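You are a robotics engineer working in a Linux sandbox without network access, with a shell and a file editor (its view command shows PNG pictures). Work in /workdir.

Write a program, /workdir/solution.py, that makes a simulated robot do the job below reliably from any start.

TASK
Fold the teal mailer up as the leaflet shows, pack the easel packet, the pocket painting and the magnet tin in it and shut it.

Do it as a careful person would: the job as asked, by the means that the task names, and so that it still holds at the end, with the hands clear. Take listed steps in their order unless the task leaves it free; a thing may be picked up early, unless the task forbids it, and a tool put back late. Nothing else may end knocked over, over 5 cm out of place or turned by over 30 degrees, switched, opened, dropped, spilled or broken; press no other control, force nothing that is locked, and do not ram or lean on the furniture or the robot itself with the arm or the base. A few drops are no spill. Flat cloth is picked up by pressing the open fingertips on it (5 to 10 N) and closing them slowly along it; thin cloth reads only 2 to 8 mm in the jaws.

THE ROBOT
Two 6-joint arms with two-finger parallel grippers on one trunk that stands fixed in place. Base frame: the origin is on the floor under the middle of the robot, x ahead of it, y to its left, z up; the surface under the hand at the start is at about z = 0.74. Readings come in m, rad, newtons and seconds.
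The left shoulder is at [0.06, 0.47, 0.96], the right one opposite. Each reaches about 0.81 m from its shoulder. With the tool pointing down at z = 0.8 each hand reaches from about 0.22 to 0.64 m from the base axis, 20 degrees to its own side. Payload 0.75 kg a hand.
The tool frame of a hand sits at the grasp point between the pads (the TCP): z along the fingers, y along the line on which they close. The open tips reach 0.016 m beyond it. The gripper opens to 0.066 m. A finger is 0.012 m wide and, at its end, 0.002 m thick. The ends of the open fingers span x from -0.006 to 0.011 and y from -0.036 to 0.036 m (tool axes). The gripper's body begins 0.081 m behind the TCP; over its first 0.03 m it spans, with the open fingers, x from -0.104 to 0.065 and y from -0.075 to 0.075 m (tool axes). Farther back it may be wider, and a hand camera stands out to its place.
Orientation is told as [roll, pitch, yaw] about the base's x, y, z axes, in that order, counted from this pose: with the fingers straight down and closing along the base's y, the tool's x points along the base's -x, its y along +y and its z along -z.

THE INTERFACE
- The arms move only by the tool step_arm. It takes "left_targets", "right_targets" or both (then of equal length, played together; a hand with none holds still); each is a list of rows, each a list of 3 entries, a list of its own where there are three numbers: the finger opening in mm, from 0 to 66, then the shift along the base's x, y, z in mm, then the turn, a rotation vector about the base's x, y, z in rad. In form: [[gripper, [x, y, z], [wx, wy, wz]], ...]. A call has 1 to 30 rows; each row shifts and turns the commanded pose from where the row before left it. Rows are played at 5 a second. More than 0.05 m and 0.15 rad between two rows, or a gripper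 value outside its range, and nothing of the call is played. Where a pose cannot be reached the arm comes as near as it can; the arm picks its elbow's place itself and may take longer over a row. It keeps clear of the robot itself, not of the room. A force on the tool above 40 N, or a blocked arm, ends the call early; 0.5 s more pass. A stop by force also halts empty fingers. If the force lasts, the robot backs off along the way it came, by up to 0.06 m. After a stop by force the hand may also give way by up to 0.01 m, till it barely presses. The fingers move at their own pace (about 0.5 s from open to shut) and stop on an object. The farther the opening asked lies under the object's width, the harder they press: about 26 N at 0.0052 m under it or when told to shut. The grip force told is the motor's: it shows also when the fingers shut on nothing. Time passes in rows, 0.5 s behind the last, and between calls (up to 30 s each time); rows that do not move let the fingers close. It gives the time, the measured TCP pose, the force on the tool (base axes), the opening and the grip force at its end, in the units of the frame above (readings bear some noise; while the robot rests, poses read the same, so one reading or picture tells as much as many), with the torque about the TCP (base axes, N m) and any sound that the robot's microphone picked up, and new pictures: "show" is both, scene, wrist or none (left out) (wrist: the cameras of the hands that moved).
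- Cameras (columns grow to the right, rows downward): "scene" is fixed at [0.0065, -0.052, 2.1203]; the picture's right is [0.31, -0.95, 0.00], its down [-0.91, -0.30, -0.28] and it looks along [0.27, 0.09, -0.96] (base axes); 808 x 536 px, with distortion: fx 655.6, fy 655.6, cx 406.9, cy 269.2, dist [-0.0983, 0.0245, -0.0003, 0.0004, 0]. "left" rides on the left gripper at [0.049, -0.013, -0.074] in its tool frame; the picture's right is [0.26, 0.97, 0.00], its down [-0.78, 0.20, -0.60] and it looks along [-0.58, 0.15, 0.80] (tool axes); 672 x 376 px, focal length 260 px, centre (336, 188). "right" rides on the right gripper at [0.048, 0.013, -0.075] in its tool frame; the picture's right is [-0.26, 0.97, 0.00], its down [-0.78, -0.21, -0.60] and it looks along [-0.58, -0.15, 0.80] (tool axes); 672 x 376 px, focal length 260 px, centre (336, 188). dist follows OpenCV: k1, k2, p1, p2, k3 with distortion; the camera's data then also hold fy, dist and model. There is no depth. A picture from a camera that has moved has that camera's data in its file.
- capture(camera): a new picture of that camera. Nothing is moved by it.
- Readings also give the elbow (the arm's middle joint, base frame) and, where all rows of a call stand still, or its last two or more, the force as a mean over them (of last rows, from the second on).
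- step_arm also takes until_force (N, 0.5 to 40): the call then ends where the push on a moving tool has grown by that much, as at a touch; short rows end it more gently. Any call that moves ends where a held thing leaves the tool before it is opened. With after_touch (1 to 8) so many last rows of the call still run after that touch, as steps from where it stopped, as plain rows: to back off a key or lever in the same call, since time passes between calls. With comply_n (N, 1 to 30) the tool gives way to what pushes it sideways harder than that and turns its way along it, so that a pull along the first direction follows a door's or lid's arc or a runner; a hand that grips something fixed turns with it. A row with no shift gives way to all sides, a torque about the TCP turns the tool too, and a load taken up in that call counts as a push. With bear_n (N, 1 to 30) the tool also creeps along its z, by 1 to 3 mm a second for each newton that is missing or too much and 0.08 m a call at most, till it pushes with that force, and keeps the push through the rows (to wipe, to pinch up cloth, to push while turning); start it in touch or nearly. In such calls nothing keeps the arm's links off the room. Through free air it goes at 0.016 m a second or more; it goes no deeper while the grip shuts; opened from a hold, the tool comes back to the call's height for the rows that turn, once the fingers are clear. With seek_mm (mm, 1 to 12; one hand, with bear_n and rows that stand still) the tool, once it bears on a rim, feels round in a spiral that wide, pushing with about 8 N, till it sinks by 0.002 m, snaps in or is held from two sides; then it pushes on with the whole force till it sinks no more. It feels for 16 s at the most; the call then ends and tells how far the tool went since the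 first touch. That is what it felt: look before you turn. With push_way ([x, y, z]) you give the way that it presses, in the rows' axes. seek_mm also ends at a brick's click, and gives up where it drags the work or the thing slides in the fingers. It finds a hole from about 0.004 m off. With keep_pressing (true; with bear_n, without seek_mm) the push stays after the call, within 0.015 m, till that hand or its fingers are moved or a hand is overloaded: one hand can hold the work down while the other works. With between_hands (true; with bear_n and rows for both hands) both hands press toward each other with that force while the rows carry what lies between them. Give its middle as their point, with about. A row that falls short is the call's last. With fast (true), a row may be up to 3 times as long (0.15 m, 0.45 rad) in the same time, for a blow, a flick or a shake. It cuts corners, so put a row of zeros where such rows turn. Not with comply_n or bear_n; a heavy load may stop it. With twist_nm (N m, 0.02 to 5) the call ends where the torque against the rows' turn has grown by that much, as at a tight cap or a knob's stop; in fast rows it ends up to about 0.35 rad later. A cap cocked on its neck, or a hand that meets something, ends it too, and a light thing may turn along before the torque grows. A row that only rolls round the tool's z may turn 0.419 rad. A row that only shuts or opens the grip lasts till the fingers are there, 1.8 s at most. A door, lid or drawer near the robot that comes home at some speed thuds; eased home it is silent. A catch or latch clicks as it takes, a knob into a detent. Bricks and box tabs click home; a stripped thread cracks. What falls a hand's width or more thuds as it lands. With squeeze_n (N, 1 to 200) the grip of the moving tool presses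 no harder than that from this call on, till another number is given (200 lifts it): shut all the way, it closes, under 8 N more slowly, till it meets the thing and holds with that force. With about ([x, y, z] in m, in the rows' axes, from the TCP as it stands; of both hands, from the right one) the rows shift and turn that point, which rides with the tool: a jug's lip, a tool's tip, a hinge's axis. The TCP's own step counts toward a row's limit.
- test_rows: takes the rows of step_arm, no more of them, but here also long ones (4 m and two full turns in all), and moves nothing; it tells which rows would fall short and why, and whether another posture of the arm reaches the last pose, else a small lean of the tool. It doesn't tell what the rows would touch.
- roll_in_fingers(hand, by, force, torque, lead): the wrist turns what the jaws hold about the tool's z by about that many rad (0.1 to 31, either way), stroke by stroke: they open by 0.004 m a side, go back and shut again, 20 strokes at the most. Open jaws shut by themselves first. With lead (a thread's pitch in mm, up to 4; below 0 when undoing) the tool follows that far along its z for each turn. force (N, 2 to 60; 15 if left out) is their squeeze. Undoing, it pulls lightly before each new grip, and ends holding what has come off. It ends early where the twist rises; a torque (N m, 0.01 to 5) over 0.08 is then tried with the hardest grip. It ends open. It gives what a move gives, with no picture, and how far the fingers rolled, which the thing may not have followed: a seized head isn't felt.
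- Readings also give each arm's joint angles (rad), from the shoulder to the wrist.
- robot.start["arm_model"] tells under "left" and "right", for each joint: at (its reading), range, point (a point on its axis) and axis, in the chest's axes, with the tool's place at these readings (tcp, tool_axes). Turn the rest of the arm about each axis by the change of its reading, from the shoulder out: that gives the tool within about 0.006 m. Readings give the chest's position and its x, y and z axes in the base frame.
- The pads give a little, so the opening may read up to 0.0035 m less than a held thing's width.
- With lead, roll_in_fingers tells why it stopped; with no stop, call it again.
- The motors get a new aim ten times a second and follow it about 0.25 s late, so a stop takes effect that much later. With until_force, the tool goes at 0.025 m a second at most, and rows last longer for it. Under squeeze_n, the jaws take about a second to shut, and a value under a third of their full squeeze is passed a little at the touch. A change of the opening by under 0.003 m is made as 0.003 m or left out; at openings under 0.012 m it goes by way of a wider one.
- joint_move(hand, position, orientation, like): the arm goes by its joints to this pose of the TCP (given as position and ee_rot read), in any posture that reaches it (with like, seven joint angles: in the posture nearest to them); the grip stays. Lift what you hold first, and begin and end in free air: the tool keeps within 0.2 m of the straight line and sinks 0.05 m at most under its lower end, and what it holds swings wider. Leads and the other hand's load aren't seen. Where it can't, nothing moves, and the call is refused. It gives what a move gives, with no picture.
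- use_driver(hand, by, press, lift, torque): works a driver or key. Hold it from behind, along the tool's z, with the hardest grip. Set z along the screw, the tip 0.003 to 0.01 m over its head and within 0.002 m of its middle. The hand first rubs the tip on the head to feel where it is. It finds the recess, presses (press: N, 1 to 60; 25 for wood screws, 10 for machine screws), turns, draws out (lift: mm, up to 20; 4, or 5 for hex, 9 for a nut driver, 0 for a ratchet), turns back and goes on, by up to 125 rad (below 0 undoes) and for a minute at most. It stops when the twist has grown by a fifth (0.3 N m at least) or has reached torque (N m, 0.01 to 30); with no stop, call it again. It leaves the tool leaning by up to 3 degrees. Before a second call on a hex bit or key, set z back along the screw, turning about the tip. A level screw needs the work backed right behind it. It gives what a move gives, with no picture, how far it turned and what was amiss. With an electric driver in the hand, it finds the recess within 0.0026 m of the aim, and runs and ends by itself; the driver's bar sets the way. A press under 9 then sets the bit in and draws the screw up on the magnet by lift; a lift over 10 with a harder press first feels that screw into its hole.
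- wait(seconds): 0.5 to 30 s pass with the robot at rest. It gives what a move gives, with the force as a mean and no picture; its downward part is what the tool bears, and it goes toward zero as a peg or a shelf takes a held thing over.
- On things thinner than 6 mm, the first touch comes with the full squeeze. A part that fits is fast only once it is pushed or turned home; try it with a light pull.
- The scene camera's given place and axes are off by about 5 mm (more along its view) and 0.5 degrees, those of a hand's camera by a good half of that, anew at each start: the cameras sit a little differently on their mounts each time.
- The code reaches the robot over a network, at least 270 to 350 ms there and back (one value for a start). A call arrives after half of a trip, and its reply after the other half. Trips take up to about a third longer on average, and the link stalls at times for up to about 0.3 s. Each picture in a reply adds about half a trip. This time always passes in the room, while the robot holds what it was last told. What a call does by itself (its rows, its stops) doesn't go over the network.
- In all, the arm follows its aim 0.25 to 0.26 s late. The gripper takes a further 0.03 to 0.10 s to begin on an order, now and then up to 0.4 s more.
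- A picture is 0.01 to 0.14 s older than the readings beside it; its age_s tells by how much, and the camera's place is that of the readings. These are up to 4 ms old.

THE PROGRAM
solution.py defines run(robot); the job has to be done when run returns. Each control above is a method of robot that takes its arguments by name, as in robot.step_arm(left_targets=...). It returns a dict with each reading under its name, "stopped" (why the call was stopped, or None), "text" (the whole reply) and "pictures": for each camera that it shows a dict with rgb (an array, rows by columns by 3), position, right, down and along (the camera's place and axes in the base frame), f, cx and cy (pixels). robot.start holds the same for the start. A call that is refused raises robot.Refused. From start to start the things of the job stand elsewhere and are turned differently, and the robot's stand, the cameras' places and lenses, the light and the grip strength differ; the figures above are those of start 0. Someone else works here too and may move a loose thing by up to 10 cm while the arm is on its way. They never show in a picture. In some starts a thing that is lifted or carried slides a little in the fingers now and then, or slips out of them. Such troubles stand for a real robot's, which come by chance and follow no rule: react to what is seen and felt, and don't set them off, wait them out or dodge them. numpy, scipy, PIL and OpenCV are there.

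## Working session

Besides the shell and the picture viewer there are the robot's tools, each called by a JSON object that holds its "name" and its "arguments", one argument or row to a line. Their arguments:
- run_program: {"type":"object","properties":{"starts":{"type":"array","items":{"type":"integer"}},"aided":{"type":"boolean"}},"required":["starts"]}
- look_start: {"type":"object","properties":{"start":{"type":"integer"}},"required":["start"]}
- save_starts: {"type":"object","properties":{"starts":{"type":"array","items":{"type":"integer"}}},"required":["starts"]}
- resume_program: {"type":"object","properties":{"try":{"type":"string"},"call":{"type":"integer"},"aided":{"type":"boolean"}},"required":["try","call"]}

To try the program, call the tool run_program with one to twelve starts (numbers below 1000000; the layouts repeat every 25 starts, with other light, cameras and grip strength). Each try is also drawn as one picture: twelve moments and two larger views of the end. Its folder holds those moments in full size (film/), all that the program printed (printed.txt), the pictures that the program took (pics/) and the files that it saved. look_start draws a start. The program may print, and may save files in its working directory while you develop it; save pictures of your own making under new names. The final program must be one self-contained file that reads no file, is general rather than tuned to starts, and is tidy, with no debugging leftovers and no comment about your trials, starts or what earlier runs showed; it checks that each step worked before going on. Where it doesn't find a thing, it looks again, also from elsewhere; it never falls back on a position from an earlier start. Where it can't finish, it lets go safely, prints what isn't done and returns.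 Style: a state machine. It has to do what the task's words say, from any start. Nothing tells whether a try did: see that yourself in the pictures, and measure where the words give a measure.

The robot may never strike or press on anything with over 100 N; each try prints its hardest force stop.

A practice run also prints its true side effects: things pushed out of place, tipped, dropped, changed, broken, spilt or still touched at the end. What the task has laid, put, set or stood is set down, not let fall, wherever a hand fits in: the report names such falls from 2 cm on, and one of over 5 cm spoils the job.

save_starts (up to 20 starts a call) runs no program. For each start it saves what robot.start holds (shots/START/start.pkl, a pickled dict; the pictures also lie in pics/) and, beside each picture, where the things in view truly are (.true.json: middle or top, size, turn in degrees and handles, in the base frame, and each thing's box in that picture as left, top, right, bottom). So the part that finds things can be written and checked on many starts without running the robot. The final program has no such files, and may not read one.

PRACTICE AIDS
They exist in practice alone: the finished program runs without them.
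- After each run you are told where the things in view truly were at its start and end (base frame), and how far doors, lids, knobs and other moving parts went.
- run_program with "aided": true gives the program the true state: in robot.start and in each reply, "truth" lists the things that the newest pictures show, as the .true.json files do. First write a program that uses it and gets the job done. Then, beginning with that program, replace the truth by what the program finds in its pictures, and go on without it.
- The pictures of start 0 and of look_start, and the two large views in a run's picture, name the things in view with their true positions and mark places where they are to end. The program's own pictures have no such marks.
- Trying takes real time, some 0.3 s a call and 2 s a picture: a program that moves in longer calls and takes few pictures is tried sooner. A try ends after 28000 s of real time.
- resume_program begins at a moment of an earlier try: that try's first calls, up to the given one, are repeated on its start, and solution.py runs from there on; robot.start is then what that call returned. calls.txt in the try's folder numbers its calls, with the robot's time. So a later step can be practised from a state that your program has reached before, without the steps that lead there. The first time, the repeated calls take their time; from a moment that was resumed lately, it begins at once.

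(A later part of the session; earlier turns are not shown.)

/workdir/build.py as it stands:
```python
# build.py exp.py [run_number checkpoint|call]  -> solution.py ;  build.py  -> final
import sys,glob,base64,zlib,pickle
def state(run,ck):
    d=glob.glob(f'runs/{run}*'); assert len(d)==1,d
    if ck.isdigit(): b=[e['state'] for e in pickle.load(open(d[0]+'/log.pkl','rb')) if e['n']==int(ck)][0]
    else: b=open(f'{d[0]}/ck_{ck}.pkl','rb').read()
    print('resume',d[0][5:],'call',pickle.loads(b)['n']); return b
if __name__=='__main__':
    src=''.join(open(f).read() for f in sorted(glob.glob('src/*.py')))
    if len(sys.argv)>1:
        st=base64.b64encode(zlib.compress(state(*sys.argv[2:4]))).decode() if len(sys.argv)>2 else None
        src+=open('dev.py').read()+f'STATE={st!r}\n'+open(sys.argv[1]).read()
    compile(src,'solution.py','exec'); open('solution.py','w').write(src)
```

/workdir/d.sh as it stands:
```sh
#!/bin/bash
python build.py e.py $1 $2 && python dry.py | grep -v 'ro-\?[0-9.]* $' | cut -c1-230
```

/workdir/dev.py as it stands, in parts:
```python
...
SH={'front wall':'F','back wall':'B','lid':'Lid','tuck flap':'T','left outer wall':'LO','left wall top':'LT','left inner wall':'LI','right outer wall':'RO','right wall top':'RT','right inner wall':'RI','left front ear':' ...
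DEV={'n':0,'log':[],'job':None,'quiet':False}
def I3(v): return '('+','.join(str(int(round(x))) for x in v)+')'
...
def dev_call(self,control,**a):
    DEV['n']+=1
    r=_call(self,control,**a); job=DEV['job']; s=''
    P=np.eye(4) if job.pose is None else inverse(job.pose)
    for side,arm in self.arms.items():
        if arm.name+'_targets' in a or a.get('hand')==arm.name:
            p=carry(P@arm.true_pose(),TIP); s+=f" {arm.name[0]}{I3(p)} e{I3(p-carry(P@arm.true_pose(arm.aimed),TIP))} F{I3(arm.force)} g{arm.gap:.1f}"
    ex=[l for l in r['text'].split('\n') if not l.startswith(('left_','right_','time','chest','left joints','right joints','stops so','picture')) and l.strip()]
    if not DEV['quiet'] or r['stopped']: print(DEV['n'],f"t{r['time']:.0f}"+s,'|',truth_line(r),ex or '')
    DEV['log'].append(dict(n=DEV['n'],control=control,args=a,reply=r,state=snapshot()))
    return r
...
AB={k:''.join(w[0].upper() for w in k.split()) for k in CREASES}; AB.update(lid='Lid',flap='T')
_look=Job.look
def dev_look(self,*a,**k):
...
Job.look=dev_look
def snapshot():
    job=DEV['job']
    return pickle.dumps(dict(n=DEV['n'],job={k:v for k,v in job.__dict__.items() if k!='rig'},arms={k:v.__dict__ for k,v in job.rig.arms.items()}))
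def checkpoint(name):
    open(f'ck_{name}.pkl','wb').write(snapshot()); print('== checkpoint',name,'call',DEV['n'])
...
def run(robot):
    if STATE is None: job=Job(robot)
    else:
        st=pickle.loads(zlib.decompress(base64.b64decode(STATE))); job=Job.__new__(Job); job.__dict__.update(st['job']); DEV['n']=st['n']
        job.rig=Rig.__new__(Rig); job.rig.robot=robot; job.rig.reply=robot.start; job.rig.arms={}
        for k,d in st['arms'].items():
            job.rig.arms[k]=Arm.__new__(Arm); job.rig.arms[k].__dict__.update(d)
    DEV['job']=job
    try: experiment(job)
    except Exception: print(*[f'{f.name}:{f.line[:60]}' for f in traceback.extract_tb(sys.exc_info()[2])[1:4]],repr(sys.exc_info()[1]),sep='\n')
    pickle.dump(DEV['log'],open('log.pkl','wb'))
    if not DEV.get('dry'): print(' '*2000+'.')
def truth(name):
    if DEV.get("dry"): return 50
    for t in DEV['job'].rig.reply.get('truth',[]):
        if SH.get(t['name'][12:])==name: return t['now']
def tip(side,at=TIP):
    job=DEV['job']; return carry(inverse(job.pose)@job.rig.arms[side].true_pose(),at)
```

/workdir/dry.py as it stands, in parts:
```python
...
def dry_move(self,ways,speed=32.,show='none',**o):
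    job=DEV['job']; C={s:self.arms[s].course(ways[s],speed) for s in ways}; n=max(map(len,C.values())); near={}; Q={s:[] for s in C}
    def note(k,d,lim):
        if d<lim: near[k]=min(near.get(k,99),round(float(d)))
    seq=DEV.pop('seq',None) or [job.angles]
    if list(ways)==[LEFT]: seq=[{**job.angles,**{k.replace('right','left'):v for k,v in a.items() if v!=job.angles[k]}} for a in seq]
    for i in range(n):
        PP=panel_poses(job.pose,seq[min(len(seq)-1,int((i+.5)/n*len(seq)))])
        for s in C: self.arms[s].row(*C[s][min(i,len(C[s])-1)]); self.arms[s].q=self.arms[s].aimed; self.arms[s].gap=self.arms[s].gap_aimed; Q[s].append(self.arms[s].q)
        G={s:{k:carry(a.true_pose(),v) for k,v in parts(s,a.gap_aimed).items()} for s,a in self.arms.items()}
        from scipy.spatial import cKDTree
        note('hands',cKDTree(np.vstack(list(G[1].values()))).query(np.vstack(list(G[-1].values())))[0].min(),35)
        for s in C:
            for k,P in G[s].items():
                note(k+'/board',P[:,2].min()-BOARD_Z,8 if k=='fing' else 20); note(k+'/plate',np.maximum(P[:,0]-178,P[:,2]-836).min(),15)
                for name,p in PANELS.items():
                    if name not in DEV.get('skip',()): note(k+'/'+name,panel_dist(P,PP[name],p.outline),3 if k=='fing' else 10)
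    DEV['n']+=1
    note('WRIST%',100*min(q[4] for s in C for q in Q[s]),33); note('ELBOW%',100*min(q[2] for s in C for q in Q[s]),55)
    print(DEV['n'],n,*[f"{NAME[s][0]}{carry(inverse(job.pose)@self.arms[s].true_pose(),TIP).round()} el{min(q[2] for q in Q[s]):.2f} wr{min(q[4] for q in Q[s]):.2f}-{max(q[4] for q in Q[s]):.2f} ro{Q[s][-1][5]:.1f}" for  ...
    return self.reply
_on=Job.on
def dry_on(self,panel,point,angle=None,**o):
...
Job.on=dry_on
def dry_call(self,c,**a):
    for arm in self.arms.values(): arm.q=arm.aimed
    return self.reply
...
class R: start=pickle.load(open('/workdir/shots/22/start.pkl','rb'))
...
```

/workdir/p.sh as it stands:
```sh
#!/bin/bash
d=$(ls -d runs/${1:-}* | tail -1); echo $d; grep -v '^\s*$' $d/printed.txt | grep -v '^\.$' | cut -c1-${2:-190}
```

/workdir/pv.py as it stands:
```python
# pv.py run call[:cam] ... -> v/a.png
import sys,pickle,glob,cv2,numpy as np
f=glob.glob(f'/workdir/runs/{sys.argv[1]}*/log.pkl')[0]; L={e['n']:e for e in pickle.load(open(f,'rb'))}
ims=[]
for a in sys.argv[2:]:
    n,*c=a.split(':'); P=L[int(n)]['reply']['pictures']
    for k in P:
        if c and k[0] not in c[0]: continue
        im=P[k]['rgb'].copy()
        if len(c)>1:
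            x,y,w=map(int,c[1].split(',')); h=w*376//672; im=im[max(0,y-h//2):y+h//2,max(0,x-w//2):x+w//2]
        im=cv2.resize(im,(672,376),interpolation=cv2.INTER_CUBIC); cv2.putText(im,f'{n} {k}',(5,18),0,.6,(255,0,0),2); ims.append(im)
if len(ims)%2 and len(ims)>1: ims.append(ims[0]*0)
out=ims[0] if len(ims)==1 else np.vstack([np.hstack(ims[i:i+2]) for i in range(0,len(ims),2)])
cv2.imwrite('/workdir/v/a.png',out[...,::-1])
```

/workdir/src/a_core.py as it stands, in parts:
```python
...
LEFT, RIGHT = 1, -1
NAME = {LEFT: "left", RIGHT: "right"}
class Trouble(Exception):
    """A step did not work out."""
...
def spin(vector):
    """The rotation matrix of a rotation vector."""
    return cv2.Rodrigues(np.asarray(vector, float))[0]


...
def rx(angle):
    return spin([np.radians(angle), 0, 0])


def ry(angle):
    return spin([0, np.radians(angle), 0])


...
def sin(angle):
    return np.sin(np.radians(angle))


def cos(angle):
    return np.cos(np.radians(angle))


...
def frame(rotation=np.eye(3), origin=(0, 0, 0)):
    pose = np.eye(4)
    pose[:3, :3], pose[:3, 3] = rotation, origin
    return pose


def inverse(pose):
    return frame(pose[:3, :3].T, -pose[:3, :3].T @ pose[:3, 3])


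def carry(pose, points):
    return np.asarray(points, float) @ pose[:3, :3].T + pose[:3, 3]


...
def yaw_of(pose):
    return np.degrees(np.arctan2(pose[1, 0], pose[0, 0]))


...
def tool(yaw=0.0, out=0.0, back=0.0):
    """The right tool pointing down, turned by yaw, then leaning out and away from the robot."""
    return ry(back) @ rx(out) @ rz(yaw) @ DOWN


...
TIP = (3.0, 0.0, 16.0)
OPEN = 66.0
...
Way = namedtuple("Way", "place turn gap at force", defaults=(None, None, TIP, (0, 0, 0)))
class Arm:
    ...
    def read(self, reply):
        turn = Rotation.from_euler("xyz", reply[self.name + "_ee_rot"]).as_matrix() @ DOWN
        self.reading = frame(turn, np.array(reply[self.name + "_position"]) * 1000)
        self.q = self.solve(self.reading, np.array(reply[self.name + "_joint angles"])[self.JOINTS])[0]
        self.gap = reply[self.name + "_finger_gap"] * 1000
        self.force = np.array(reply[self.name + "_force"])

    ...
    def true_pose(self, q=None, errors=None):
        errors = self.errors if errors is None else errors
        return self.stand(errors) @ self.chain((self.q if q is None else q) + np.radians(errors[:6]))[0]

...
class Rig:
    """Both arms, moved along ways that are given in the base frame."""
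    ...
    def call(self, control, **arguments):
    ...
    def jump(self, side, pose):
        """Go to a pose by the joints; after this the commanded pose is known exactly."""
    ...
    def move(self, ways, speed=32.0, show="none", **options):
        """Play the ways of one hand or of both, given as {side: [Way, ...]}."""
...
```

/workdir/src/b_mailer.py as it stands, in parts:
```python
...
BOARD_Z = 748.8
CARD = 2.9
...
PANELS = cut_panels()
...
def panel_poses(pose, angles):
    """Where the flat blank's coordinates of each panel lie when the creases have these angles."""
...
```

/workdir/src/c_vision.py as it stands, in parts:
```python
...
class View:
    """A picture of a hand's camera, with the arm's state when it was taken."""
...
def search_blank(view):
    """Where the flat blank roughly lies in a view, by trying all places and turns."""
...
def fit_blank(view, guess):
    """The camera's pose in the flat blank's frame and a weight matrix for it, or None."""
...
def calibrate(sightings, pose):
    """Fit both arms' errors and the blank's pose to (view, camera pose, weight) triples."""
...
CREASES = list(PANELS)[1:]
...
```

```bash
cd /workdir && cp src/d_job.py old_job.py && cat > src/d_hand.py <<'E'


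# ------------------------------------------------------------------- hands

MIRROR = np.diag([1.0, -1.0, 1.0])
TCP = (0.0, 0.0, 0.0)
UP = np.array([0.0, 0.0, 1.0])
READY = Way((-70, -150, 135), tool(0, 15, 8), OPEN)


def placed(way, side, pose=np.eye(4)):
    """A way that is written for the right hand in some frame, for either hand in the base frame."""
    mirror = MIRROR if side == LEFT else np.eye(3)
    turn = pose[:3, :3] @ mirror
    return Way(None if way.place is None else turn @ way.place + pose[:3, 3],
               None if way.turn is None else turn @ way.turn @ mirror, way.gap, mirror @ way.at, turn @ way.force)


def moved(way, shift):
    return way._replace(place=np.add(way.place, shift))


def span(first, last, step=9.0):
    return np.linspace(first, last, int(abs(last - first) / step) + 2)


class Mailer:
    """What is known of the mailer: its pose and its crease angles."""

    def __init__(self):
        self.pose = None
        self.angles = dict.fromkeys(CREASES, 0.0)


class Hand:
    """One hand at work on the mailer. All ways are written for the right hand; the left one mirrors them."""

    def __init__(self, rig, mailer, side):
        self.rig, self.mailer, self.side, self.arm = rig, mailer, side, rig.arms[side]

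    @property
    def other(self):
        return Hand(self.rig, self.mailer, -self.side)

    def part(self, name):
        return name if name in PANELS else f"{NAME[self.side]} {name.replace('_', ' ')}"

    def angle(self, name):
        return self.mailer.angles[self.part(name)]

    def on(self, name, point, **changed):
        """Where a point of the flat blank lies on its panel, with some crease angles changed."""
        angles = {**self.mailer.angles, **{self.part(key): angle for key, angle in changed.items()}}
        flip = np.array([1, -self.side, 1])
        return carry(panel_poses(np.eye(4), angles)[self.part(name)], flip * point) * flip

    def where(self, at=TIP):
        flip = np.array([1, -self.side, 1])
        return carry(inverse(self.mailer.pose) @ self.arm.true_pose(), flip * at) * flip

    def go(self, *ways, **options):
        return self.rig.move({self.side: [placed(way, self.side, self.mailer.pose) for way in ways]}, **options)

    def pause(self, seconds):
        self.rig.call("wait", seconds=seconds)

    def view(self):
        if self.arm.name not in self.rig.reply["pictures"]:
            self.go(Way(None, force=self.arm.load), show="wrist")
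        return View(self.rig.reply["pictures"][self.arm.name], self.arm)

    def look(self, *ways, pose=4.0, **guesses):
        """Go along ways and update the mailer's state from there; guesses hold (angle, doubt) for creases that moved."""
        self.go(*ways, show="wrist")
        doubts = {**dict.fromkeys(CREASES, 2.0), "pose": pose}
        for name, (angle, doubt) in guesses.items():
            self.mailer.angles[self.part(name)], doubts[self.part(name)] = angle, doubt
        self.mailer.pose, self.mailer.angles, doubts = track([self.view()], self.mailer.pose, self.mailer.angles, doubts)
        return doubts

    def hold(self, x, y, turn, gap, force=15.0):
        """Press the floor panel onto the board with both fingertips."""
        way = Way((x, y, CARD), turn, gap)
        self.go(moved(way, (0, 0, max(20, self.where()[2] - 30))), moved(way, (0, 0, 20)))
        self.go(way, way._replace(force=-force / 2 * UP), way._replace(force=-force * UP), speed=8)

    def rise(self, height=110.0):
        self.go(Way((*self.where()[:2], height)), speed=20)

    def withdraw(self):
        self.rise()
        self.go(READY)

    def lift_edge(self, name, edge, turn, last):
        """Raise a flat panel a little by pressing one fingertip against its edge, and let go of it."""
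        edge, axis = np.array([*edge, 1.0]), np.array([*PANELS[name if name in PANELS else "right " + name.replace("_", " ")].axis, 0])
        inward, corner = np.cross(axis, UP), (3, -15, 16)
        way = Way(self.on(name, edge, **{name: 0}), turn, 30, corner)
        self.go(moved(way, 30 * UP - 8 * inward), moved(way, 15 * UP - 8 * inward))
        self.go(moved(way, -8 * inward), moved(way, -8 * inward)._replace(force=-3 * UP), speed=6)
        self.go(*[way._replace(force=push * inward - 3 * UP) for push in (2, 5, 8)], way._replace(force=8 * inward), speed=3)
        shift = inward * np.clip((self.where(corner) - way.place) @ inward, -3, 3)
        arc = []
        for angle in span(0, last, 2.5):
            tilt = spin(axis * np.radians(np.interp(angle, [10, last], [0, last - 30])))
            arc.append(Way(self.on(name, edge, **{name: angle}) + shift, tilt @ turn, 30, corner,
                           8 * spin(axis * np.radians(angle)) @ inward))
        self.go(*arc, speed=6)
        self.pause(1)
        self.go(Way(arc[-1].place - 22 * inward, turn, 30, corner), speed=8)
E
cat > src/e_steps.py <<'E'


# ----------------------------------------------------------------- folding

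def pinch_ear(hand, lean, ear=90.0, point=(78, -119)):
    """Pinch the standing back ear; gives the way that holds it at any angle of the back wall."""
    def grip(wall, gap=0.0, rise=0.0):
        turn = ry(-wall) @ rx(90 - ear) @ tool(0, 0, lean + first - rise / 6)
        place = hand.on("back_ear", (*point, CARD / 2), back_ear=ear, back=wall)
        return Way(place - rise * turn[:, 2], turn, gap, (3, 0, 11))

    first = hand.angle("back")
    hand.look(grip(first, 50, 60), back=(first, 4))
    first = hand.angle("back")
    hand.go(grip(first, 50), speed=15)
    hand.go(grip(first))
    return grip


def slide(hand, goal):
    grip, wall = pinch_ear(hand, -5), hand.angle("back")
    hand.mailer.pose = frame(origin=(*goal, BOARD_Z))
    hand.go(grip(wall), speed=8)
    hand.go(grip(wall, 50))
    hand.look(grip(wall, 50, 60), back=(wall, 4))


def behind_front(hand, angle, push=0.0):
    """The way on which a finger drives the front wall: against its edge at first, later behind it."""
    depth = np.interp(angle, [50, 75], [0, 14])
    place = hand.on("front", (depth - 123, -42, 0), front=angle)
    turn = tool(-90, np.interp(angle, [40, 90], [0, 25]), np.interp(angle, [45, 120], [-14, -8]))
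    return Way(place, turn, 30, (3, depth / 10 - 16.4, 2 + depth), push * np.array([cos(angle), 0, -sin(angle)]))


def lift_front(hand):
    hand.look(READY)
    hand.go(Way((-120, -70, 70), tool(-70, 5, -5), 30))
    hand.lift_edge("front", (-123, -42), tool(-90, 0, -12), 44)
    hand.look(Way((-125, -60, 70), tool(-80, 5, -5), OPEN), front=(15, 10))


def raise_front(hand):
    first = hand.angle("front")
    start = moved(behind_front(hand, first), (-8, 0, 0))
    hand.go(moved(start, (0, 0, 25)), start, speed=15)
    hand.go(*[behind_front(hand, angle, np.interp(angle, [40, 60], [3, 0])) for angle in span(first, 100, 5)], speed=8)
    hand.pause(1)
    hand.look(behind_front(hand, 80), behind_front(hand, 60), Way((-105, -45, 45)), Way((-95, -70, 110), tool(-30, 10, 5), OPEN), front=(45, 20))


def crease_front(hand, last=148):
    first = hand.angle("front") - 10
    start = behind_front(hand, first)
    hand.go(moved(start, (0, 0, 35)), start)
    hand.go(*[behind_front(hand, angle) for angle in span(first, last)], speed=10)
    hand.pause(7)
    hand.go(*[behind_front(hand, angle) for angle in span(last, 70, 18)], Way((-70, -60, 105)))
    hand.look(READY, front=(85, 15), front_ear=(-15, 10), **{hand.other.part("front ear"): (-15, 10)})


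def fold_front_ear(hand, last=168):
    def way(angle):
        turn = tool(0, np.interp(angle, [20, 70], [0, 25]), np.interp(angle, [20, 70, 120], [-25, 0, 11]))
        return Way(hand.on("front_ear", (-65, -125, -3.5), front_ear=angle, front=np.interp(angle, [60, 120], [wall, 84])), turn, 0)

    wall, first = hand.angle("front"), hand.angle("front_ear")
    start = way(first - 30)
    hand.go(moved(start, start.turn[:, 2] * -85), start)
    hand.go(*map(way, span(first - 10, last)), speed=7)
    hand.pause(3)
    hand.go(*map(way, span(last, 60, 18)), Way((-20, -140, 100), tool(0, 15, 10)))
    hand.look(READY, front=(80, 6), front_ear=(95, 30))


def right_front(hand):
    def way(angle):
        return Way(hand.on("front", (-108, -62, -4.5), front=angle), tool(0, 12, -25), 0)

    first = hand.angle("front") - 14
    hand.go(moved(way(first), (-20, 0, 45)), way(first))
    hand.go(*map(way, span(first, 94)), speed=6)
    hand.pause(1.5)
    hand.go(way(75), moved(way(75), (-20, 0, 45)))
    hand.look(READY, front=(87, 6))


def lift_side(hand):
    hand.look(Way((-20, -215, 90), tool(0, 12), OPEN))
    hand.lift_edge("inner", (0, -231.8), tool(0, 12), 54)
    hand.look(Way((-20, -225, 90), tool(0, 20), OPEN), inner=(15, 10))


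def raise_side(hand):
    def way(outer, inner):
        place = hand.on("inner", (0, -200, 0), outer=outer, inner=inner)
        return Way(place, tool(0, np.interp(outer, [10, 70], [40, 32])), 50, (3, -25, 16))

    bent = hand.angle("inner") + 12
    hand.go(moved(way(0, 0), (0, -60, 45)), moved(way(0, 0), (0, -38, 6)), speed=20)
    hand.go(way(0, 8), *[way(outer, bent) for outer in span(0, 90)], speed=10)
    hand.pause(3)
    hand.go(*[way(outer, bent - 12) for outer in span(80, 25, 20)], Way((-10, -215, 110)))
    hand.look(Way((-50, -215, 150), tool(0, 20, 5), OPEN), outer=(40, 20), inner=(bent - 12, 6))


def hold_back(hand):
    grip = pinch_ear(hand, 46 - hand.angle("back"), 80, (109, -107))
    hand.go(*map(grip, span(hand.angle("back"), 90, 5)), grip(90)._replace(force=-10 * UP), speed=7)
    hand.mailer.angles.update({"back": 90, hand.part("back ear"): 80})


def roll_side(hand):
    gap, bent = 20.0, hand.angle("inner") + 8

    def way(outer, top=0.0):
        height = np.interp(outer + bent, [88, 100], [58, 0])
        place = hand.on("inner", (-10, -173.5 - height, 0), outer=outer, top=top, inner=bent)
        thickness = np.interp(height, [0, 45, 58], [1.5, 19.5, 23])
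        return Way(place, tool(180, np.interp(top, [40, 90], [17, 12]), -8), gap, (3, -gap / 2 - thickness, 16 - 0.93 * height))

    first = min(hand.angle("outer"), 88 - bent)
    hand.go(Way((-20, -215, 150), tool(90, 15), gap), moved(way(first), (0, -25, 70)), moved(way(first), (0, -25, 0)))
    hand.go(*map(way, span(first, 91, 5)), speed=10, show="wrist")
    for top in (30, 60, 90):
        hand.go(way(91, top - 15), way(91, top), speed=3, show="wrist")
    for z in (60, 50, 40, 25):
        hand.go(Way((-10, -89, z), tool(180, (z - 25) / 5, -8), gap, (3, gap / 2, 16)), speed=4, show="wrist")
        if hand.where()[2] > z + 15:
            raise Trouble("jam")
    hand.go(Way((-10, -85, 25), gap=0), show="wrist")
E
cat > src/g_job.py <<'E'


# --------------------------------------------------------------------- job

PARK = Way((330, -300, 960), tool(45, 5), OPEN, TCP)
SURVEY = [((300, -150, 900), tool(-10, 15)), ((370, -140, 850), tool(20, 45)), ((320, -220, 855), tool(75, 0, -10)),
          ((420, -90, 870), tool(95, 25, 15)), ((480, -230, 915), tool(125, 20)), ((400, -130, 885), tool(175, 25, -10))]


class Job:
    def __init__(self, robot):
        self.rig, self.mailer = Rig(robot), Mailer()

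    def hand(self, side):
        return Hand(self.rig, self.mailer, side)

    def survey(self):
        sightings, pose = [], None
        for side in NAME:
            way = placed(PARK, side)
            self.rig.jump(side, frame(way.turn, way.place))
        for side in NAME:
            for place, turn in SURVEY:
                shift = np.zeros(3) if pose is None else (pose[:3, 3] - [335, 0, BOARD_Z]) * 0.4
                self.rig.move({side: [placed(Way(place, turn, OPEN, TCP), side, frame(origin=shift))]}, 45, "wrist")
                view = self.hand(side).view()
                guess = search_blank(view)
                fit = None if guess is None else fit_blank(view, guess)
                if fit:
                    pose = guess
                    sightings.append((view, *fit))
            self.rig.move({side: [placed(PARK, side)]}, 45)
        self.mailer.pose, miss = calibrate(sightings, pose)
E
rm src/d_job.py
python - <<'E'
s=open('dev.py').read()
s=s.replace("P=np.eye(4) if job.pose is None else inverse(job.pose)","P=np.eye(4) if job.mailer.pose is None else inverse(job.mailer.pose)")
i,j=s.index("_look=Job.look"),s.index("def snapshot")
s=s[:i]+'''_track=track
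def track(views,pose,angles,doubt):
    if DEV.get('dry'): return pose,angles,dict.fromkeys(doubt,0.5)
    pose2,a,d=_track(views,pose,angles,doubt); T={t['name'][12:]:t['now'] for t in DEV['job'].rig.reply.get('truth',[]) if 'now' in t}
    DEV['log'][-1]['track']=(pose,dict(angles),doubt)
    def tr(c): return next((f"[{v:.0f}]" for k,v in T.items() if SH[k].upper()==AB[c].upper() and abs(v-a[c])>3),'')
    print('   see',I3(pose2[:2,3])+f"y{yaw_of(pose2):.0f}",*[f"{AB[c]}={a[c]:.0f}"+(f"~{d[c]:.0f}" if d[c]>2.5 else '')+tr(c) for c in CREASES if doubt[c]>3 or tr(c)])
    return pose2,a,d
'''+s[j:]
s=s.replace("job.__dict__.update(st['job']); DEV['n']=st['n']","job.__dict__.update(st['job']); DEV['n']=st['n']\n        job.mailer=Mailer(); job.mailer.pose=job.__dict__.pop('pose'); job.mailer.angles=job.__dict__.pop('angles')")
s=s.replace("job={k:v for k,v in job.__dict__.items() if k!='rig'}","job={**job.mailer.__dict__,**{k:v for k,v in job.__dict__.items() if k not in ('rig','mailer')}}")
s=s.replace("try: experiment(job)","try: experiment(job,job.hand(LEFT),job.hand(RIGHT))")
s=s[:s.index("def tip(")]
open('dev.py','w').write(s)
s=open('dry.py').read()
s=s.replace("job=DEV['job']; C=","job=DEV['job'].mailer; C=")
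s=s.replace("""    if list(ways)==[LEFT]: seq=[{**job.angles,**{k.replace('right','left'):v for k,v in a.items() if v!=job.angles[k]}} for a in seq]\n""","")
i,j=s.index("_on=Job.on"),s.index("def dry_call")
s=s[:i]+'''_on=Hand.on
def dry_on(self,name,point,**o):
    DEV.setdefault('seq',[]).append({**self.mailer.angles,**{self.part(k):v for k,v in o.items()}}); return _on(self,name,point,**o)
Hand.on=dry_on; Hand.view=lambda s: None
'''+s[j:]
s=s.replace("    print(DEV['n'],n,*[","    import inspect; fn=[f.function for f in inspect.stack()]; fn=fn[fn.index('experiment')-1]\n    DEV['rows']=DEV.get('rows',0)+n+4\n    print(DEV['n'],fn,*[").replace(""" el{min(q[2] for q in Q[s]):.2f} wr{min(q[4] for q in Q[s]):.2f}-{max(q[4] for q in Q[s]):.2f} ro""",""" ro""")
open('dry.py','w').write(s)
E
cat > e.py <<'E'
def experiment(job,L,R):
    R.go(READY); L.withdraw()
    L.hold(3,-30,tool(-90,15),60,18)
    lift_front(R); raise_front(R)
    checkpoint('f45')
    L.rise(25); L.hold(38,-30,tool(-90,15),24,16)
    crease_front(R)
    checkpoint('f86')
    L.withdraw(); R.hold(0,-15,tool(-90,15),40)
    L.look(READY); fold_front_ear(L)
    R.withdraw(); L.hold(0,-15,tool(-90,15),40)
    R.look(READY); fold_front_ear(R)
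    right_front(R)
    checkpoint('ears')
    lift_side(R); raise_side(R)
    checkpoint('side')
    L.withdraw(); slide(L,(360,-10)); hold_back(L)
    checkpoint('held')
    roll_side(R)
    checkpoint('rolled')
    R.go(Way(None,gap=40),show='wrist')
E
./d.sh 025 65 | sed "s/'//g; s/right /r/g; s/left /l/g"
```

```text
resume 025_start22 call 65
70 hold l[ 3. 30.  3.] ro2.3 {rail/lback ear: 7}
73 lift_front r[-116.  -42.   19.] ro2.9 {hands: 34}
74 lift_front r[-116.  -42.    4.] ro2.9 {hands: 33, rail/plate: 14}
75 lift_front r[-108.  -42.    4.] ro2.9 {hands: 25}
76 lift_front r[-89. -42.  49.] ro2.6 {hands: 16}
77 lift_front r[-111.  -42.   52.] ro2.9 {hands: 24}
79 raise_front r[-110.  -42.    8.] ro3.0 {hands: 30}
80 raise_front r[-31. -42.  58.] ro2.1 {hands: 18}
== f45
84 hold l[38. 30.  3.] ro2.3 {rail/lback ear: 7}
86 crease_front r[  7. -42.  34.] ro2.0 {hands: 28}
87 crease_front r[-70. -60. 105.] ro2.5 {hands: 28}
== f86
92 hold r[ -0. -15.   3.] ro2.3 {rail/front: 10}
94 fold_front_ear l[-87. 110.  10.] ro1.7 {fing/lfront ear: 0}
95 fold_front_ear l[-42.  47.  14.] ro0.5 {fing/lfront ear: 0, hands: 1, fing/front: 2}
96 fold_front_ear l[-20. 140. 100.] ro0.6 {hands: 2, fing/front: 2, fing/lfront ear: 2}
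103 fold_front_ear r[ -87. -110.    7.] ro1.8 {fing/rfront ear: 0}
104 fold_front_ear r[-42. -47.  14.] ro0.3 {fing/rfront ear: 0, hands: 1, fing/front: 2}
105 fold_front_ear r[ -20. -140.  100.] ro0.5 {hands: 2, fing/front: 2, fing/rfront ear: 2}
== ears
119 raise_side r[ -0. -52. 123.] ro0.3 {fing/rinner: 1}
== side
126 slide l[52. 85. 38.] ro0.8 {fing/lback ear: 1}
127 slide l[52. 85. 38.] ro0.9 {fing/lback ear: 0}
131 hold_back l[82. 88. 48.] ro0.6 {d405/flap: 7}
132 hold_back l[82. 88. 48.] ro0.6 {d405/flap: 7}
133 hold_back l[36. 88. 53.] ro2.0 {d405/flap: 7, cam/front: 9}
== held
140 roll_side r[-10. -79.  51.] ro-2.1 {hands: 34}
141 roll_side r[-10. -79.  41.] ro-2.1 {hands: 30}
142 roll_side r[-10. -79.  25.] ro-2.0 {hands: 25}
143 roll_side r[-10. -85.  25.] ro-2.0 {hands: 31, fing/rfront ear: 0}
== rolled
144 go r[-10. -85.  25.] ro-2.0 {hands: 31}
```

```bash
cd /workdir && sed -i 's/hold(0,-15,tool(-90,15),40)/hold(10,-30,tool(-90,14),34,18)/' e.py && sed -i "s/| cut -c1-230/| sed \"s\/'\/\/g; s\/right \/r\/g; s\/left \/l\/g\" | cut -c1-200/" d.sh && ./d.sh 025 65 | sed -n '12,21p'
```

```text
86 crease_front r[  7. -42.  34.] ro2.0 {hands: 28}
87 crease_front r[-70. -60. 105.] ro2.5 {hands: 28}
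== f86
92 hold r[ 10. -30.   3.] ro2.2 {rail/rback ear: 8}
94 fold_front_ear l[-87. 110.  10.] ro1.7 {fing/lfront ear: 0}
95 fold_front_ear l[-42.  47.  14.] ro0.5 {fing/lfront ear: 0, hands: 11, fing/front: 2}
96 fold_front_ear l[-20. 140. 100.] ro0.6 {hands: 11, fing/front: 2, fing/lfront ear: 2}
101 hold l[10. 30.  3.] ro2.3 {rail/lback ear: 9}
103 fold_front_ear r[ -87. -110.    7.] ro1.8 {fing/rfront ear: 0}
104 fold_front_ear r[-42. -47.  14.] ro0.3 {fing/rfront ear: 0, hands: 11, fing/front: 2}
```

{"name": "resume_program", "arguments": {
  "try": "025_start22",
  "call": 65,
  "aided": true
}}

```text
start 22: the program ran to its end; ended at 356 s after 67 calls; force stops 0; side effects: none; picture: runs/036_start22/film.png
truly, at the start (base frame, m): teal mailer middle [0.333, -0.018, 0.75], turned -90.0 degrees; easel packet middle [0.39, -0.38, 0.757], turned 93.0 degrees; teal mailer inside top [0.337, -0.018, 0.752], turned -90.0 degrees; pocket painting middle [0.419, 0.272, 0.757], turned -141.0 degrees; magnet tin middle [0.556, 0.252, 0.757], turned -159.0 degrees; teal mailer right wall top middle [0.334, -0.179, 0.75], turned to -0.0 degrees (shut 90.0, open 0.0); teal mailer right outer wall middle [0.334, -0.141, 0.75], turned to 0.0 degrees (shut 90.0, open 0.0); teal mailer right inner wall middle [0.335, -0.216, 0.75], turned to -0.0 degrees (shut 90.0, open 0.0); teal mailer right back ear middle [0.421, -0.126, 0.75], turned to 0.0 degrees (shut 90.0, open 0.0); teal mailer right front ear middle [0.247, -0.128, 0.75], turned to -0.0 degrees (shut 90.0, open 0.0); teal mailer right lid wing middle [0.509, -0.119, 0.75], turned to 0.0 degrees (shut 90.0, open 0.0); teal mailer back wall middle [0.422, -0.017, 0.75], turned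 to -0.0 degrees (shut 90.0, open 0.0); packing board middle [0.413, -0.017, 0.744], turned -90.0 degrees; teal mailer left inner wall middle [0.331, 0.18, 0.75], turned to -0.0 degrees (shut 90.0, open 0.0); teal mailer left wall top middle [0.332, 0.143, 0.75], turned to -0.0 degrees (shut 90.0, open 0.0); teal mailer left outer wall middle [0.332, 0.105, 0.75], turned to 0.0 degrees (shut 90.0, open 0.0)
truly, at the end (base frame, m): teal mailer middle [0.427, -0.027, 0.75], turned -106.0 degrees; easel packet middle [0.391, -0.379, 0.757], turned 93.0 degrees; teal mailer inside top [0.431, -0.028, 0.752], turned -106.0 degrees; pocket painting middle [0.419, 0.272, 0.757], turned -141.0 degrees; magnet tin middle [0.556, 0.252, 0.757], turned -159.0 degrees; teal mailer left back ear middle [0.514, 0.036, 0.79], turned to 90.7 degrees (shut 90.0, open 0.0); teal mailer right inner wall middle [0.382, -0.184, 0.829], turned to 14.8 degrees (shut 90.0, open 0.0); teal mailer left lid wing middle [0.6, 0.029, 0.824], turned to 0.0 degrees (shut 90.0, open 0.0); teal mailer left outer wall middle [0.461, 0.091, 0.75], turned to 0.0 degrees (shut 90.0, open 0.0); teal mailer back wall middle [0.505, -0.05, 0.772], turned to 37.3 degrees (shut 90.0, open 0.0); teal mailer left front ear middle [0.391, 0.096, 0.78], turned to 5.9 degrees (shut 90.0, open 0.0); teal mailer left wall top middle [0.472, 0.127, 0.751], turned to 0.9 degrees (shut 90.0, open 0.0); teal mailer lid middle [0.572, -0.069, 0.824], turned to -0.4 degrees (shut 90.0, open 0.0); teal mailer right wall top middle [0.387, -0.164, 0.799], turned to 0.6 degrees (shut 90.0, open 0.0); packing board middle [0.414, -0.017, 0.744], turned -89.0 degrees; teal mailer front wall middle [0.358, -0.007, 0.779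], turned to 58.0 degrees (shut 90.0, open 0.0)
truly, parts that move: teal mailer right wall top turns from 90 (shut) to 0 (open) degrees: -0 at the start, -0.3 to 12.9 on the way, 0.6 at the end; teal mailer right outer wall turns from 90 (shut) to 0 (open) degrees: 0 at the start, 0 to 85.9 on the way, 41.7 at the end; teal mailer right inner wall turns from 90 (shut) to 0 (open) degrees: -0 at the start, -0 to 35.3 on the way, 14.8 at the end; teal mailer right back ear turns from 90 (shut) to 0 (open) degrees: 0 at the start, 0 to 158.1 on the way, 89.3 at the end; teal mailer right front ear turns from 90 (shut) to 0 (open) degrees: -0 at the start, -26.2 to 149.5 on the way, 86.2 at the end; teal mailer right lid wing turns from 90 (shut) to 0 (open) degrees: 0 at the start, 0 to 0 on the way, 0 at the end; teal mailer back wall turns from 90 (shut) to 0 (open) degrees: -0 at the start, -0 to 85.5 on the way, 37.3 at the end; teal mailer left inner wall turns from 90 (shut) to 0 (open) degrees: -0 at the start, -0 to -0 on the way, 0 at the end
 checkpoint side call 129
130 t350 l(-27,39,108) e(0,-1,-2) F(0,0,-3) g33.9 | M(427,-27)y-16  
131 t354 l(-72,151,133) e(-2,1,-2) F(6,-5,-1) g65.9 | M(427,-27)y-16  
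132 t356 l(38,85,96) e(-3,0,0) F(-6,7,0) g49.9 | M(427,-27)y-16  
   see (429,-31)y-16 F=85[58] B=37 LFE=99[6] RI=19[15]
experiment:L.withdraw(); slide(L,(360,-10)); hold_back(L)
slide:grip, wall = pinch_ear(hand, -5), hand.angle("back")
pinch_ear:hand.go(grip(first, 50), speed=15)
Trouble("a pose is out of the left arm's reach")
                                                                                                                                                                                                                                                                                                                                                                                                                                                                                                                                                                                                                                                                                                                                                                                                                                                                                                                                                                                                                                                                                                                                                                                                                                                                                                                                                                                                                                                                                                                                                                                                                                                                                                                                                                                                                                                                                                                                                                                                                                                                                .
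```

```bash
cd /workdir && ./p.sh "" 150
```

```text
runs/036_start22
66 t169 r(-70,-152,135) e(0,-2,0) F(4,2,-2) g66.0 | M(403,-19)y0 RBe=89 LBe=91  
67 t170 l(-92,188,111) e(0,0,1) F(2,-3,-2) g49.9 | M(403,-19)y0  
68 t173 l(-71,150,134) e(-1,0,-1) F(-4,5,0) g65.9 | M(403,-19)y0  
69 t177 l(1,31,20) e(-2,1,-3) F(1,-1,2) g60.0 | M(403,-19)y0 B=40  
70 t179 l(2,31,4) e(-1,1,1) F(-3,4,21) g59.7 | M(403,-19)y0  
71 t180 r(-72,-152,135) e(-2,-2,0) F(3,2,-1) g66.0 | M(403,-19)y0  
   see (405,-23)y0
72 t184 r(-119,-70,68) e(1,0,-2) F(-1,-4,0) g30.0 | M(403,-19)y0  
73 t186 r(-117,-45,16) e(-1,-3,-3) F(0,0,2) g30.0 | M(403,-19)y0  
74 t187 r(-117,-44,5) e(0,-2,1) F(-2,-5,12) g29.9 | M(403,-19)y0  
75 t189 r(-107,-41,5) e(2,1,1) F(-12,-3,4) g31.4 | M(403,-19)y0  
76 t194 r(-88,-44,43) e(-1,-2,-6) F(-10,-5,2) g31.0 | M(405,-19)y2 F=38  
77 t196 | M(406,-19)y2  
78 t197 r(-110,-43,51) e(0,-1,-2) F(2,5,-2) g30.0 | M(406,-19)y2 F=16  
79 t198 r(-125,-61,68) e(0,-1,-2) F(1,4,-1) g66.0 | M(406,-19)y2  
   see (407,-23)y1 F=16
80 t201 r(-109,-44,8) e(0,-2,-1) F(0,0,4) g30.0 | M(406,-19)y2 F=10  
81 t206 r(-41,-37,54) e(-10,5,-5) F(-9,-6,3) g30.6 | M(406,-19)y2 F=88  
82 t207 | M(406,-19)y2  
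83 t211 r(-94,-68,108) e(1,2,-2) F(-3,-3,-1) g66.0 | M(406,-19)y2 F=46  
   see (408,-23)y1 F=47
== checkpoint f45 call 83
84 t213 l(-1,32,20) e(-2,2,-5) F(4,-5,-3) g60.0 | M(405,-18)y2  
85 t215 l(40,31,21) e(2,1,-2) F(-6,6,1) g23.9 | M(405,-18)y2  
86 t216 l(38,31,4) e(0,1,1) F(-3,4,20) g23.9 | M(405,-18)y2  
87 t220 r(-90,-44,30) e(0,-2,-2) F(1,1,2) g30.0 | M(405,-18)y2  
88 t224 r(-1,-38,37) e(-8,4,3) F(-13,-13,14) g31.4 | M(405,-18)y2 F=142 RFe=-13 LFe=-13  
89 t232 | M(405,-18)y2 F=146 RFe=-26 LFe=-26  
90 t234 r(-71,-59,102) e(-1,1,-3) F(2,4,-2) g30.0 | M(405,-18)y2 RFe=-11 F=86 LFe=-11  
91 t238 r(-70,-150,134) e(0,0,-1) F(-4,-2,1) g66.0 | M(405,-18)y2  
   see (408,-21)y1 F=86 LFE=-12 RFE=-10
== checkpoint f86 call 91
92 t241 l(39,31,108) e(0,1,-2) F(0,0,-3) g23.9 | M(404,-15)y2  
93 t245 l(-72,150,134) e(-2,0,-1) F(4,-4,-1) g65.6 | M(404,-15)y2  
94 t249 r(10,-31,20) e(0,-1,-3) F(0,1,1) g34.0 | M(404,-15)y2  
95 t251 r(10,-31,5) e(0,-1,2) F(-3,-6,24) g34.0 | M(404,-15)y2  
96 t252 l(-72,151,135) e(-2,1,0) F(2,-4,-1) g65.6 | M(404,-15)y2  
   see (407,-19)y1
97 t255 l(-84,111,12) e(0,-1,2) F(-2,4,2) g0.0 | M(404,-15)y2  
98 t260 l(-48,43,17) e(-6,-4,4) F(1,-2,0) g0.0 | M(434,-33)y-16 F=88 LFe=6  
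99 t264 | M(434,-33)y-16  
100 t268 l(-20,139,100) e(0,-1,0) F(-1,0,-2) g0.0 | M(434,-33)y-16 F=86  
101 t269 l(-70,150,134) e(0,0,-1) F(4,-4,-1) g65.9 | M(434,-33)y-16  
   see (403,-24)y1 F=88 LFE=99~3[6]
102 t272 r(33,-43,109) e(0,1,-1) F(0,0,-3) g34.0 | M(430,-33)y-16  
103 t276 r(-72,-150,134) e(-2,0,-1) F(4,4,-1) g66.0 | M(430,-33)y-16  
104 t280 l(9,31,22) e(-1,1,-1) F(0,-1,2) g33.8 | M(430,-33)y-16 F=65 B=38  
105 t282 l(9,31,4) e(-1,1,1) F(3,-2,23) g33.8 | M(429,-33)y-17 F=58 RFe=-9  
106 t283 r(-73,-150,134) e(-3,0,-1) F(2,3,-1) g66.0 | M(429,-33)y-17  
   see (401,-27)y-3 F=90[58] LFE=99[6] RFE=-12[-9]
107 t286 r(-86,-110,12) e(-1,2,-1) F(-2,-3,2) g0.0 | M(429,-33)y-17 RFe=-3  
108 t291 r(-27,-56,11) e(15,-9,-2) F(8,2,-5) g0.0 | M(429,-33)y-17 RFe=149 F=28  
109 t295 | M(429,-33)y-17 F=25  
110 t298 r(-19,-138,100) e(1,2,0) F(0,1,-3) g0.0 | M(429,-33)y-17 F=48 RFe=86  
111 t300 r(-69,-150,132) e(1,0,-3) F(3,3,-1) g65.8 | M(429,-33)y-17  
   see (400,-27)y-5 F=75[48] LFE=99[6] RFE=58[86] RO=-5[0]
112 t303 r(-88,-60,46) e(-2,2,1) F(-2,-4,4) g0.0 | M(429,-33)y-17  
113 t306 r(-76,-56,51) e(-20,6,-5) F(-13,-9,7) g0.0 | M(430,-33)y-17 F=58  
114 t308 | M(431,-32)y-16  
115 t310 r(-93,-61,96) e(1,1,-1) F(0,0,-3) g0.0 | M(431,-32)y-16  
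116 t312 r(-68,-149,132) e(2,1,-3) F(-4,-3,0) g65.8 | M(431,-32)y-16  
   see (415,-42)y-9 F=85[58] B=34[38] LFE=99[6] RFE=58[86]
== checkpoint ears call 116
117 t314 r(-20,-215,87) e(0,0,-3) F(0,0,2) g65.8 | M(431,-32)y-16  
   see (418,-34)y-11 F=85[58] B=32[38] LFE=99[6] RFE=58[86]
118 t316 r(-4,-226,11) e(-4,-1,-5) F(-1,0,1) g29.8 | M(431,-32)y-16  
119 t318 r(-3,-226,4) e(-3,-1,3) F(-6,-3,24) g29.8 | M(431,-32)y-16  
120 t320 r(2,-215,4) e(2,2,3) F(-6,-11,9) g31.0 | M(431,-32)y-16  
121 t325 r(4,-196,47) e(4,-6,-4) F(-5,-12,6) g31.2 | M(431,-32)y-16 RI=33 RT=13  
122 t327 | M(431,-32)y-16 RI=35  
123 t328 r(0,-212,56) e(0,-1,-1) F(3,3,-2) g29.8 | M(431,-32)y-16 RI=14 RT=-0  
124 t330 r(-21,-224,90) e(-1,1,0) F(3,3,-2) g65.8 | M(431,-32)y-16  
   see (421,-33)y-12 F=85[58] B=32[38] LFE=99[6] RFE=58[86] RI=9~3[14]
125 t333 r(0,-220,19) e(0,-1,-2) F(-2,-1,3) g49.8 | M(431,-32)y-16  
126 t339 r(4,-59,124) e(4,-2,-1) F(-3,-5,1) g49.9 | M(431,-32)y-16 RI=23 RT=6 RO=85  
127 t343 | M(431,-32)y-16  
128 t346 r(-11,-216,109) e(-1,-1,-1) F(4,1,-3) g49.8 | M(431,-32)y-16 RI=15 RT=1 RO=42  
129 t347 r(-48,-214,151) e(2,1,1) F(1,0,-4) g65.8 | M(431,-32)y-16  
   see (430,-37)y-15 F=85[58] B=34[38] LFE=99[6] RFE=58[86] RO=42 RI=19[15]
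== checkpoint side call 129
130 t350 l(-27,39,108) e(0,-1,-2) F(0,0,-3) g33.9 | M(427,-27)y-16  
131 t354 l(-72,151,133) e(-2,1,-2) F(6,-5,-1) g65.9 | M(427,-27)y-16  
132 t356 l(38,85,96) e(-3,0,0) F(-6,7,0) g49.9 | M(427,-27)y-16  
   see (429,-31)y-16 F=85[58] B=37 LFE=99[6] RI=19[15]
experiment:L.withdraw(); slide(L,(360,-10)); hold_back(L)
slide:grip, wall = pinch_ear(hand, -5), hand.angle("back")
pinch_ear:hand.go(grip(first, 50), speed=15)
Trouble("a pose is out of the left arm's reach")
                                                                                                                                                      
```

```bash
cd /workdir && cat > e.py <<'E'
def experiment(job,L,R):
    hand=L; wall=86
    def way(angle):
        turn = tool(0, np.interp(angle, [20, 70], [0, 25]), np.interp(angle, [20, 70, 120], [-25, 0, 11]))
        return Way(hand.on("front_ear", (-65, -125, -3.5), front_ear=angle, front=np.interp(angle, [60, 120], [wall, 84])), turn, 0)
    for a in (-20,-10,0,10,20,35):
        hand.go(way(a),speed=7,show='wrist'); print(truth('LFe'),truth('F'),truth('LO'))
E
python build.py e.py 036 97
```

```text
resume 036_start22 call 97
```

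{"name": "resume_program", "arguments": {
  "try": "036_start22",
  "call": 97,
  "aided": true
}}

```text
start 22: the program ran to its end; ended at 264 s after 6 calls; force stops 0; side effects: order box is still touched; order box left front ear is still touched; picture: runs/037_start22/film.png
truly, at the start (base frame, m): teal mailer middle [0.333, -0.018, 0.75], turned -90.0 degrees; easel packet middle [0.39, -0.38, 0.757], turned 93.0 degrees; teal mailer inside top [0.337, -0.018, 0.752], turned -90.0 degrees; pocket painting middle [0.419, 0.272, 0.757], turned -141.0 degrees; magnet tin middle [0.556, 0.252, 0.757], turned -159.0 degrees; teal mailer right wall top middle [0.334, -0.179, 0.75], turned to -0.0 degrees (shut 90.0, open 0.0); teal mailer right outer wall middle [0.334, -0.141, 0.75], turned to 0.0 degrees (shut 90.0, open 0.0); teal mailer right inner wall middle [0.335, -0.216, 0.75], turned to -0.0 degrees (shut 90.0, open 0.0); teal mailer right back ear middle [0.421, -0.126, 0.75], turned to 0.0 degrees (shut 90.0, open 0.0); teal mailer right front ear middle [0.247, -0.128, 0.75], turned to -0.0 degrees (shut 90.0, open 0.0); teal mailer right lid wing middle [0.509, -0.119, 0.75], turned to 0.0 degrees (shut 90.0, open 0.0); teal mailer back wall middle [0.422, -0.017, 0.75], turned to -0.0 degrees (shut 90.0, open 0.0); packing board middle [0.413, -0.017, 0.744], turned -90.0 degrees; teal mailer left inner wall middle [0.331, 0.18, 0.75], turned to -0.0 degrees (shut 90.0, open 0.0); teal mailer left wall top middle [0.332, 0.143, 0.75], turned to -0.0 degrees (shut 90.0, open 0.0); teal mailer left outer wall middle [0.332, 0.105, 0.75], turned to 0.0 degrees (shut 90.0, open 0.0)
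truly, at the end (base frame, m): teal mailer middle [0.404, -0.015, 0.751], turned -88.0 degrees; easel packet middle [0.391, -0.38, 0.757], turned 93.0 degrees; teal mailer inside top [0.408, -0.015, 0.752], turned -88.0 degrees; pocket painting middle [0.419, 0.272, 0.757], turned -141.0 degrees; magnet tin middle [0.556, 0.252, 0.757], turned -159.0 degrees; teal mailer left front ear middle [0.361, 0.091, 0.783], turned to 21.7 degrees (shut 90.0, open 0.0); packing board middle [0.414, -0.018, 0.744], turned -89.0 degrees; teal mailer left outer wall middle [0.401, 0.108, 0.751], turned to -0.6 degrees (shut 90.0, open 0.0); teal mailer left wall top middle [0.4, 0.146, 0.75], turned to 0.5 degrees (shut 90.0, open 0.0); teal mailer right back ear middle [0.471, -0.099, 0.79], turned to 89.3 degrees (shut 90.0, open 0.0); teal mailer front wall middle [0.355, -0.017, 0.785], turned to 97.8 degrees (shut 90.0, open 0.0); teal mailer back wall middle [0.485, -0.013, 0.773], turned to 39.3 degrees (shut 90.0, open 0.0); teal mailer right outer wall middle [0.408, -0.138, 0.751], turned to 0.4 degrees (shut 90.0, open 0.0); teal mailer left inner wall middle [0.399, 0.183, 0.751], turned to -0.0 degrees (shut 90.0, open 0.0); teal mailer right front ear middle [0.353, -0.125, 0.784], turned to -11.1 degrees (shut 90.0, open 0.0); teal mailer left back ear middle [0.466, 0.071, 0.791], turned to 90.8 degrees (shut 90.0, open 0.0)
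truly, parts that move: teal mailer right wall top turns from 90 (shut) to 0 (open) degrees: -0 at the start, -0 to -0 on the way, -0 at the end; teal mailer right outer wall turns from 90 (shut) to 0 (open) degrees: 0 at the start, 0 to 0.4 on the way, 0.4 at the end; teal mailer right inner wall turns from 90 (shut) to 0 (open) degrees: -0 at the start, -0 to -0 on the way, -0 at the end; teal mailer right back ear turns from 90 (shut) to 0 (open) degrees: 0 at the start, 0 to 89.4 on the way, 89.3 at the end; teal mailer right front ear turns from 90 (shut) to 0 (open) degrees: -0 at the start, -26.2 to 0.1 on the way, -11.1 at the end; teal mailer right lid wing turns from 90 (shut) to 0 (open) degrees: 0 at the start, 0 to 0 on the way, 0 at the end; teal mailer back wall turns from 90 (shut) to 0 (open) degrees: -0 at the start, -0 to 39.5 on the way, 39.3 at the end; teal mailer left inner wall turns from 90 (shut) to 0 (open) degrees: -0 at the start, -0 to -0 on the way, -0 at the end
=89 F=86 B=39 LBe=91  
-11.1 86.0 -0.0
99 t258 l(-67,122,12) e(-1,-1,0) F(-1,1,-3) g0.0 | M(404,-15)y2 LFe=-8  
-8.3 86.0 -0.0
100 t259 l(-62,122,12) e(-2,-3,0) F(-2,2,3) g0.0 | M(404,-15)y2 LFe=-0  
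-0.4 86.0 -0.0
101 t261 l(-56,123,11) e(-4,-3,-1) F(-4,4,2) g0.0 | M(404,-15)y2 LFe=8 F=88  
7.8 87.5 -0.0
102 t262 l(-50,122,11) e(-4,-2,-2) F(-5,3,2) g0.0 | M(404,-15)y2 LFe=16 F=91  
15.6 91.0 -0.0
103 t264 l(-46,119,10) e(-10,-1,-4) F(-2,-2,-2) g0.0 | M(404,-15)y2 LFe=22 F=98  
21.7 97.7 -0.6
                                                                                                                                                                                                                                                                                                                                                                                                                                                                                                                                                                                                                                                                                                                                                                                                                                                                                                                                                                                                                                                                                                                                                                                                                                                                                                                                                                                                                                                                                                                                                                                                                                                                                                                                                                                                                                                                                                                                                                                                                                                                                .
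```

```bash
cd /workdir && ./p.sh "" 150; python pv.py 037 100 102
```

```text
runs/037_start22
98 t256 l(-73,121,11) e(0,0,-1) F(2,-4,-3) g0.0 | M(404,-15)y2 LFe=-11 RBe=89 F=86 B=39 LBe=91  
-11.1 86.0 -0.0
99 t258 l(-67,122,12) e(-1,-1,0) F(-1,1,-3) g0.0 | M(404,-15)y2 LFe=-8  
-8.3 86.0 -0.0
100 t259 l(-62,122,12) e(-2,-3,0) F(-2,2,3) g0.0 | M(404,-15)y2 LFe=-0  
-0.4 86.0 -0.0
101 t261 l(-56,123,11) e(-4,-3,-1) F(-4,4,2) g0.0 | M(404,-15)y2 LFe=8 F=88  
7.8 87.5 -0.0
102 t262 l(-50,122,11) e(-4,-2,-2) F(-5,3,2) g0.0 | M(404,-15)y2 LFe=16 F=91  
15.6 91.0 -0.0
103 t264 l(-46,119,10) e(-10,-1,-4) F(-2,-2,-2) g0.0 | M(404,-15)y2 LFe=22 F=98  
21.7 97.7 -0.6
                                                                                                                                                      
```

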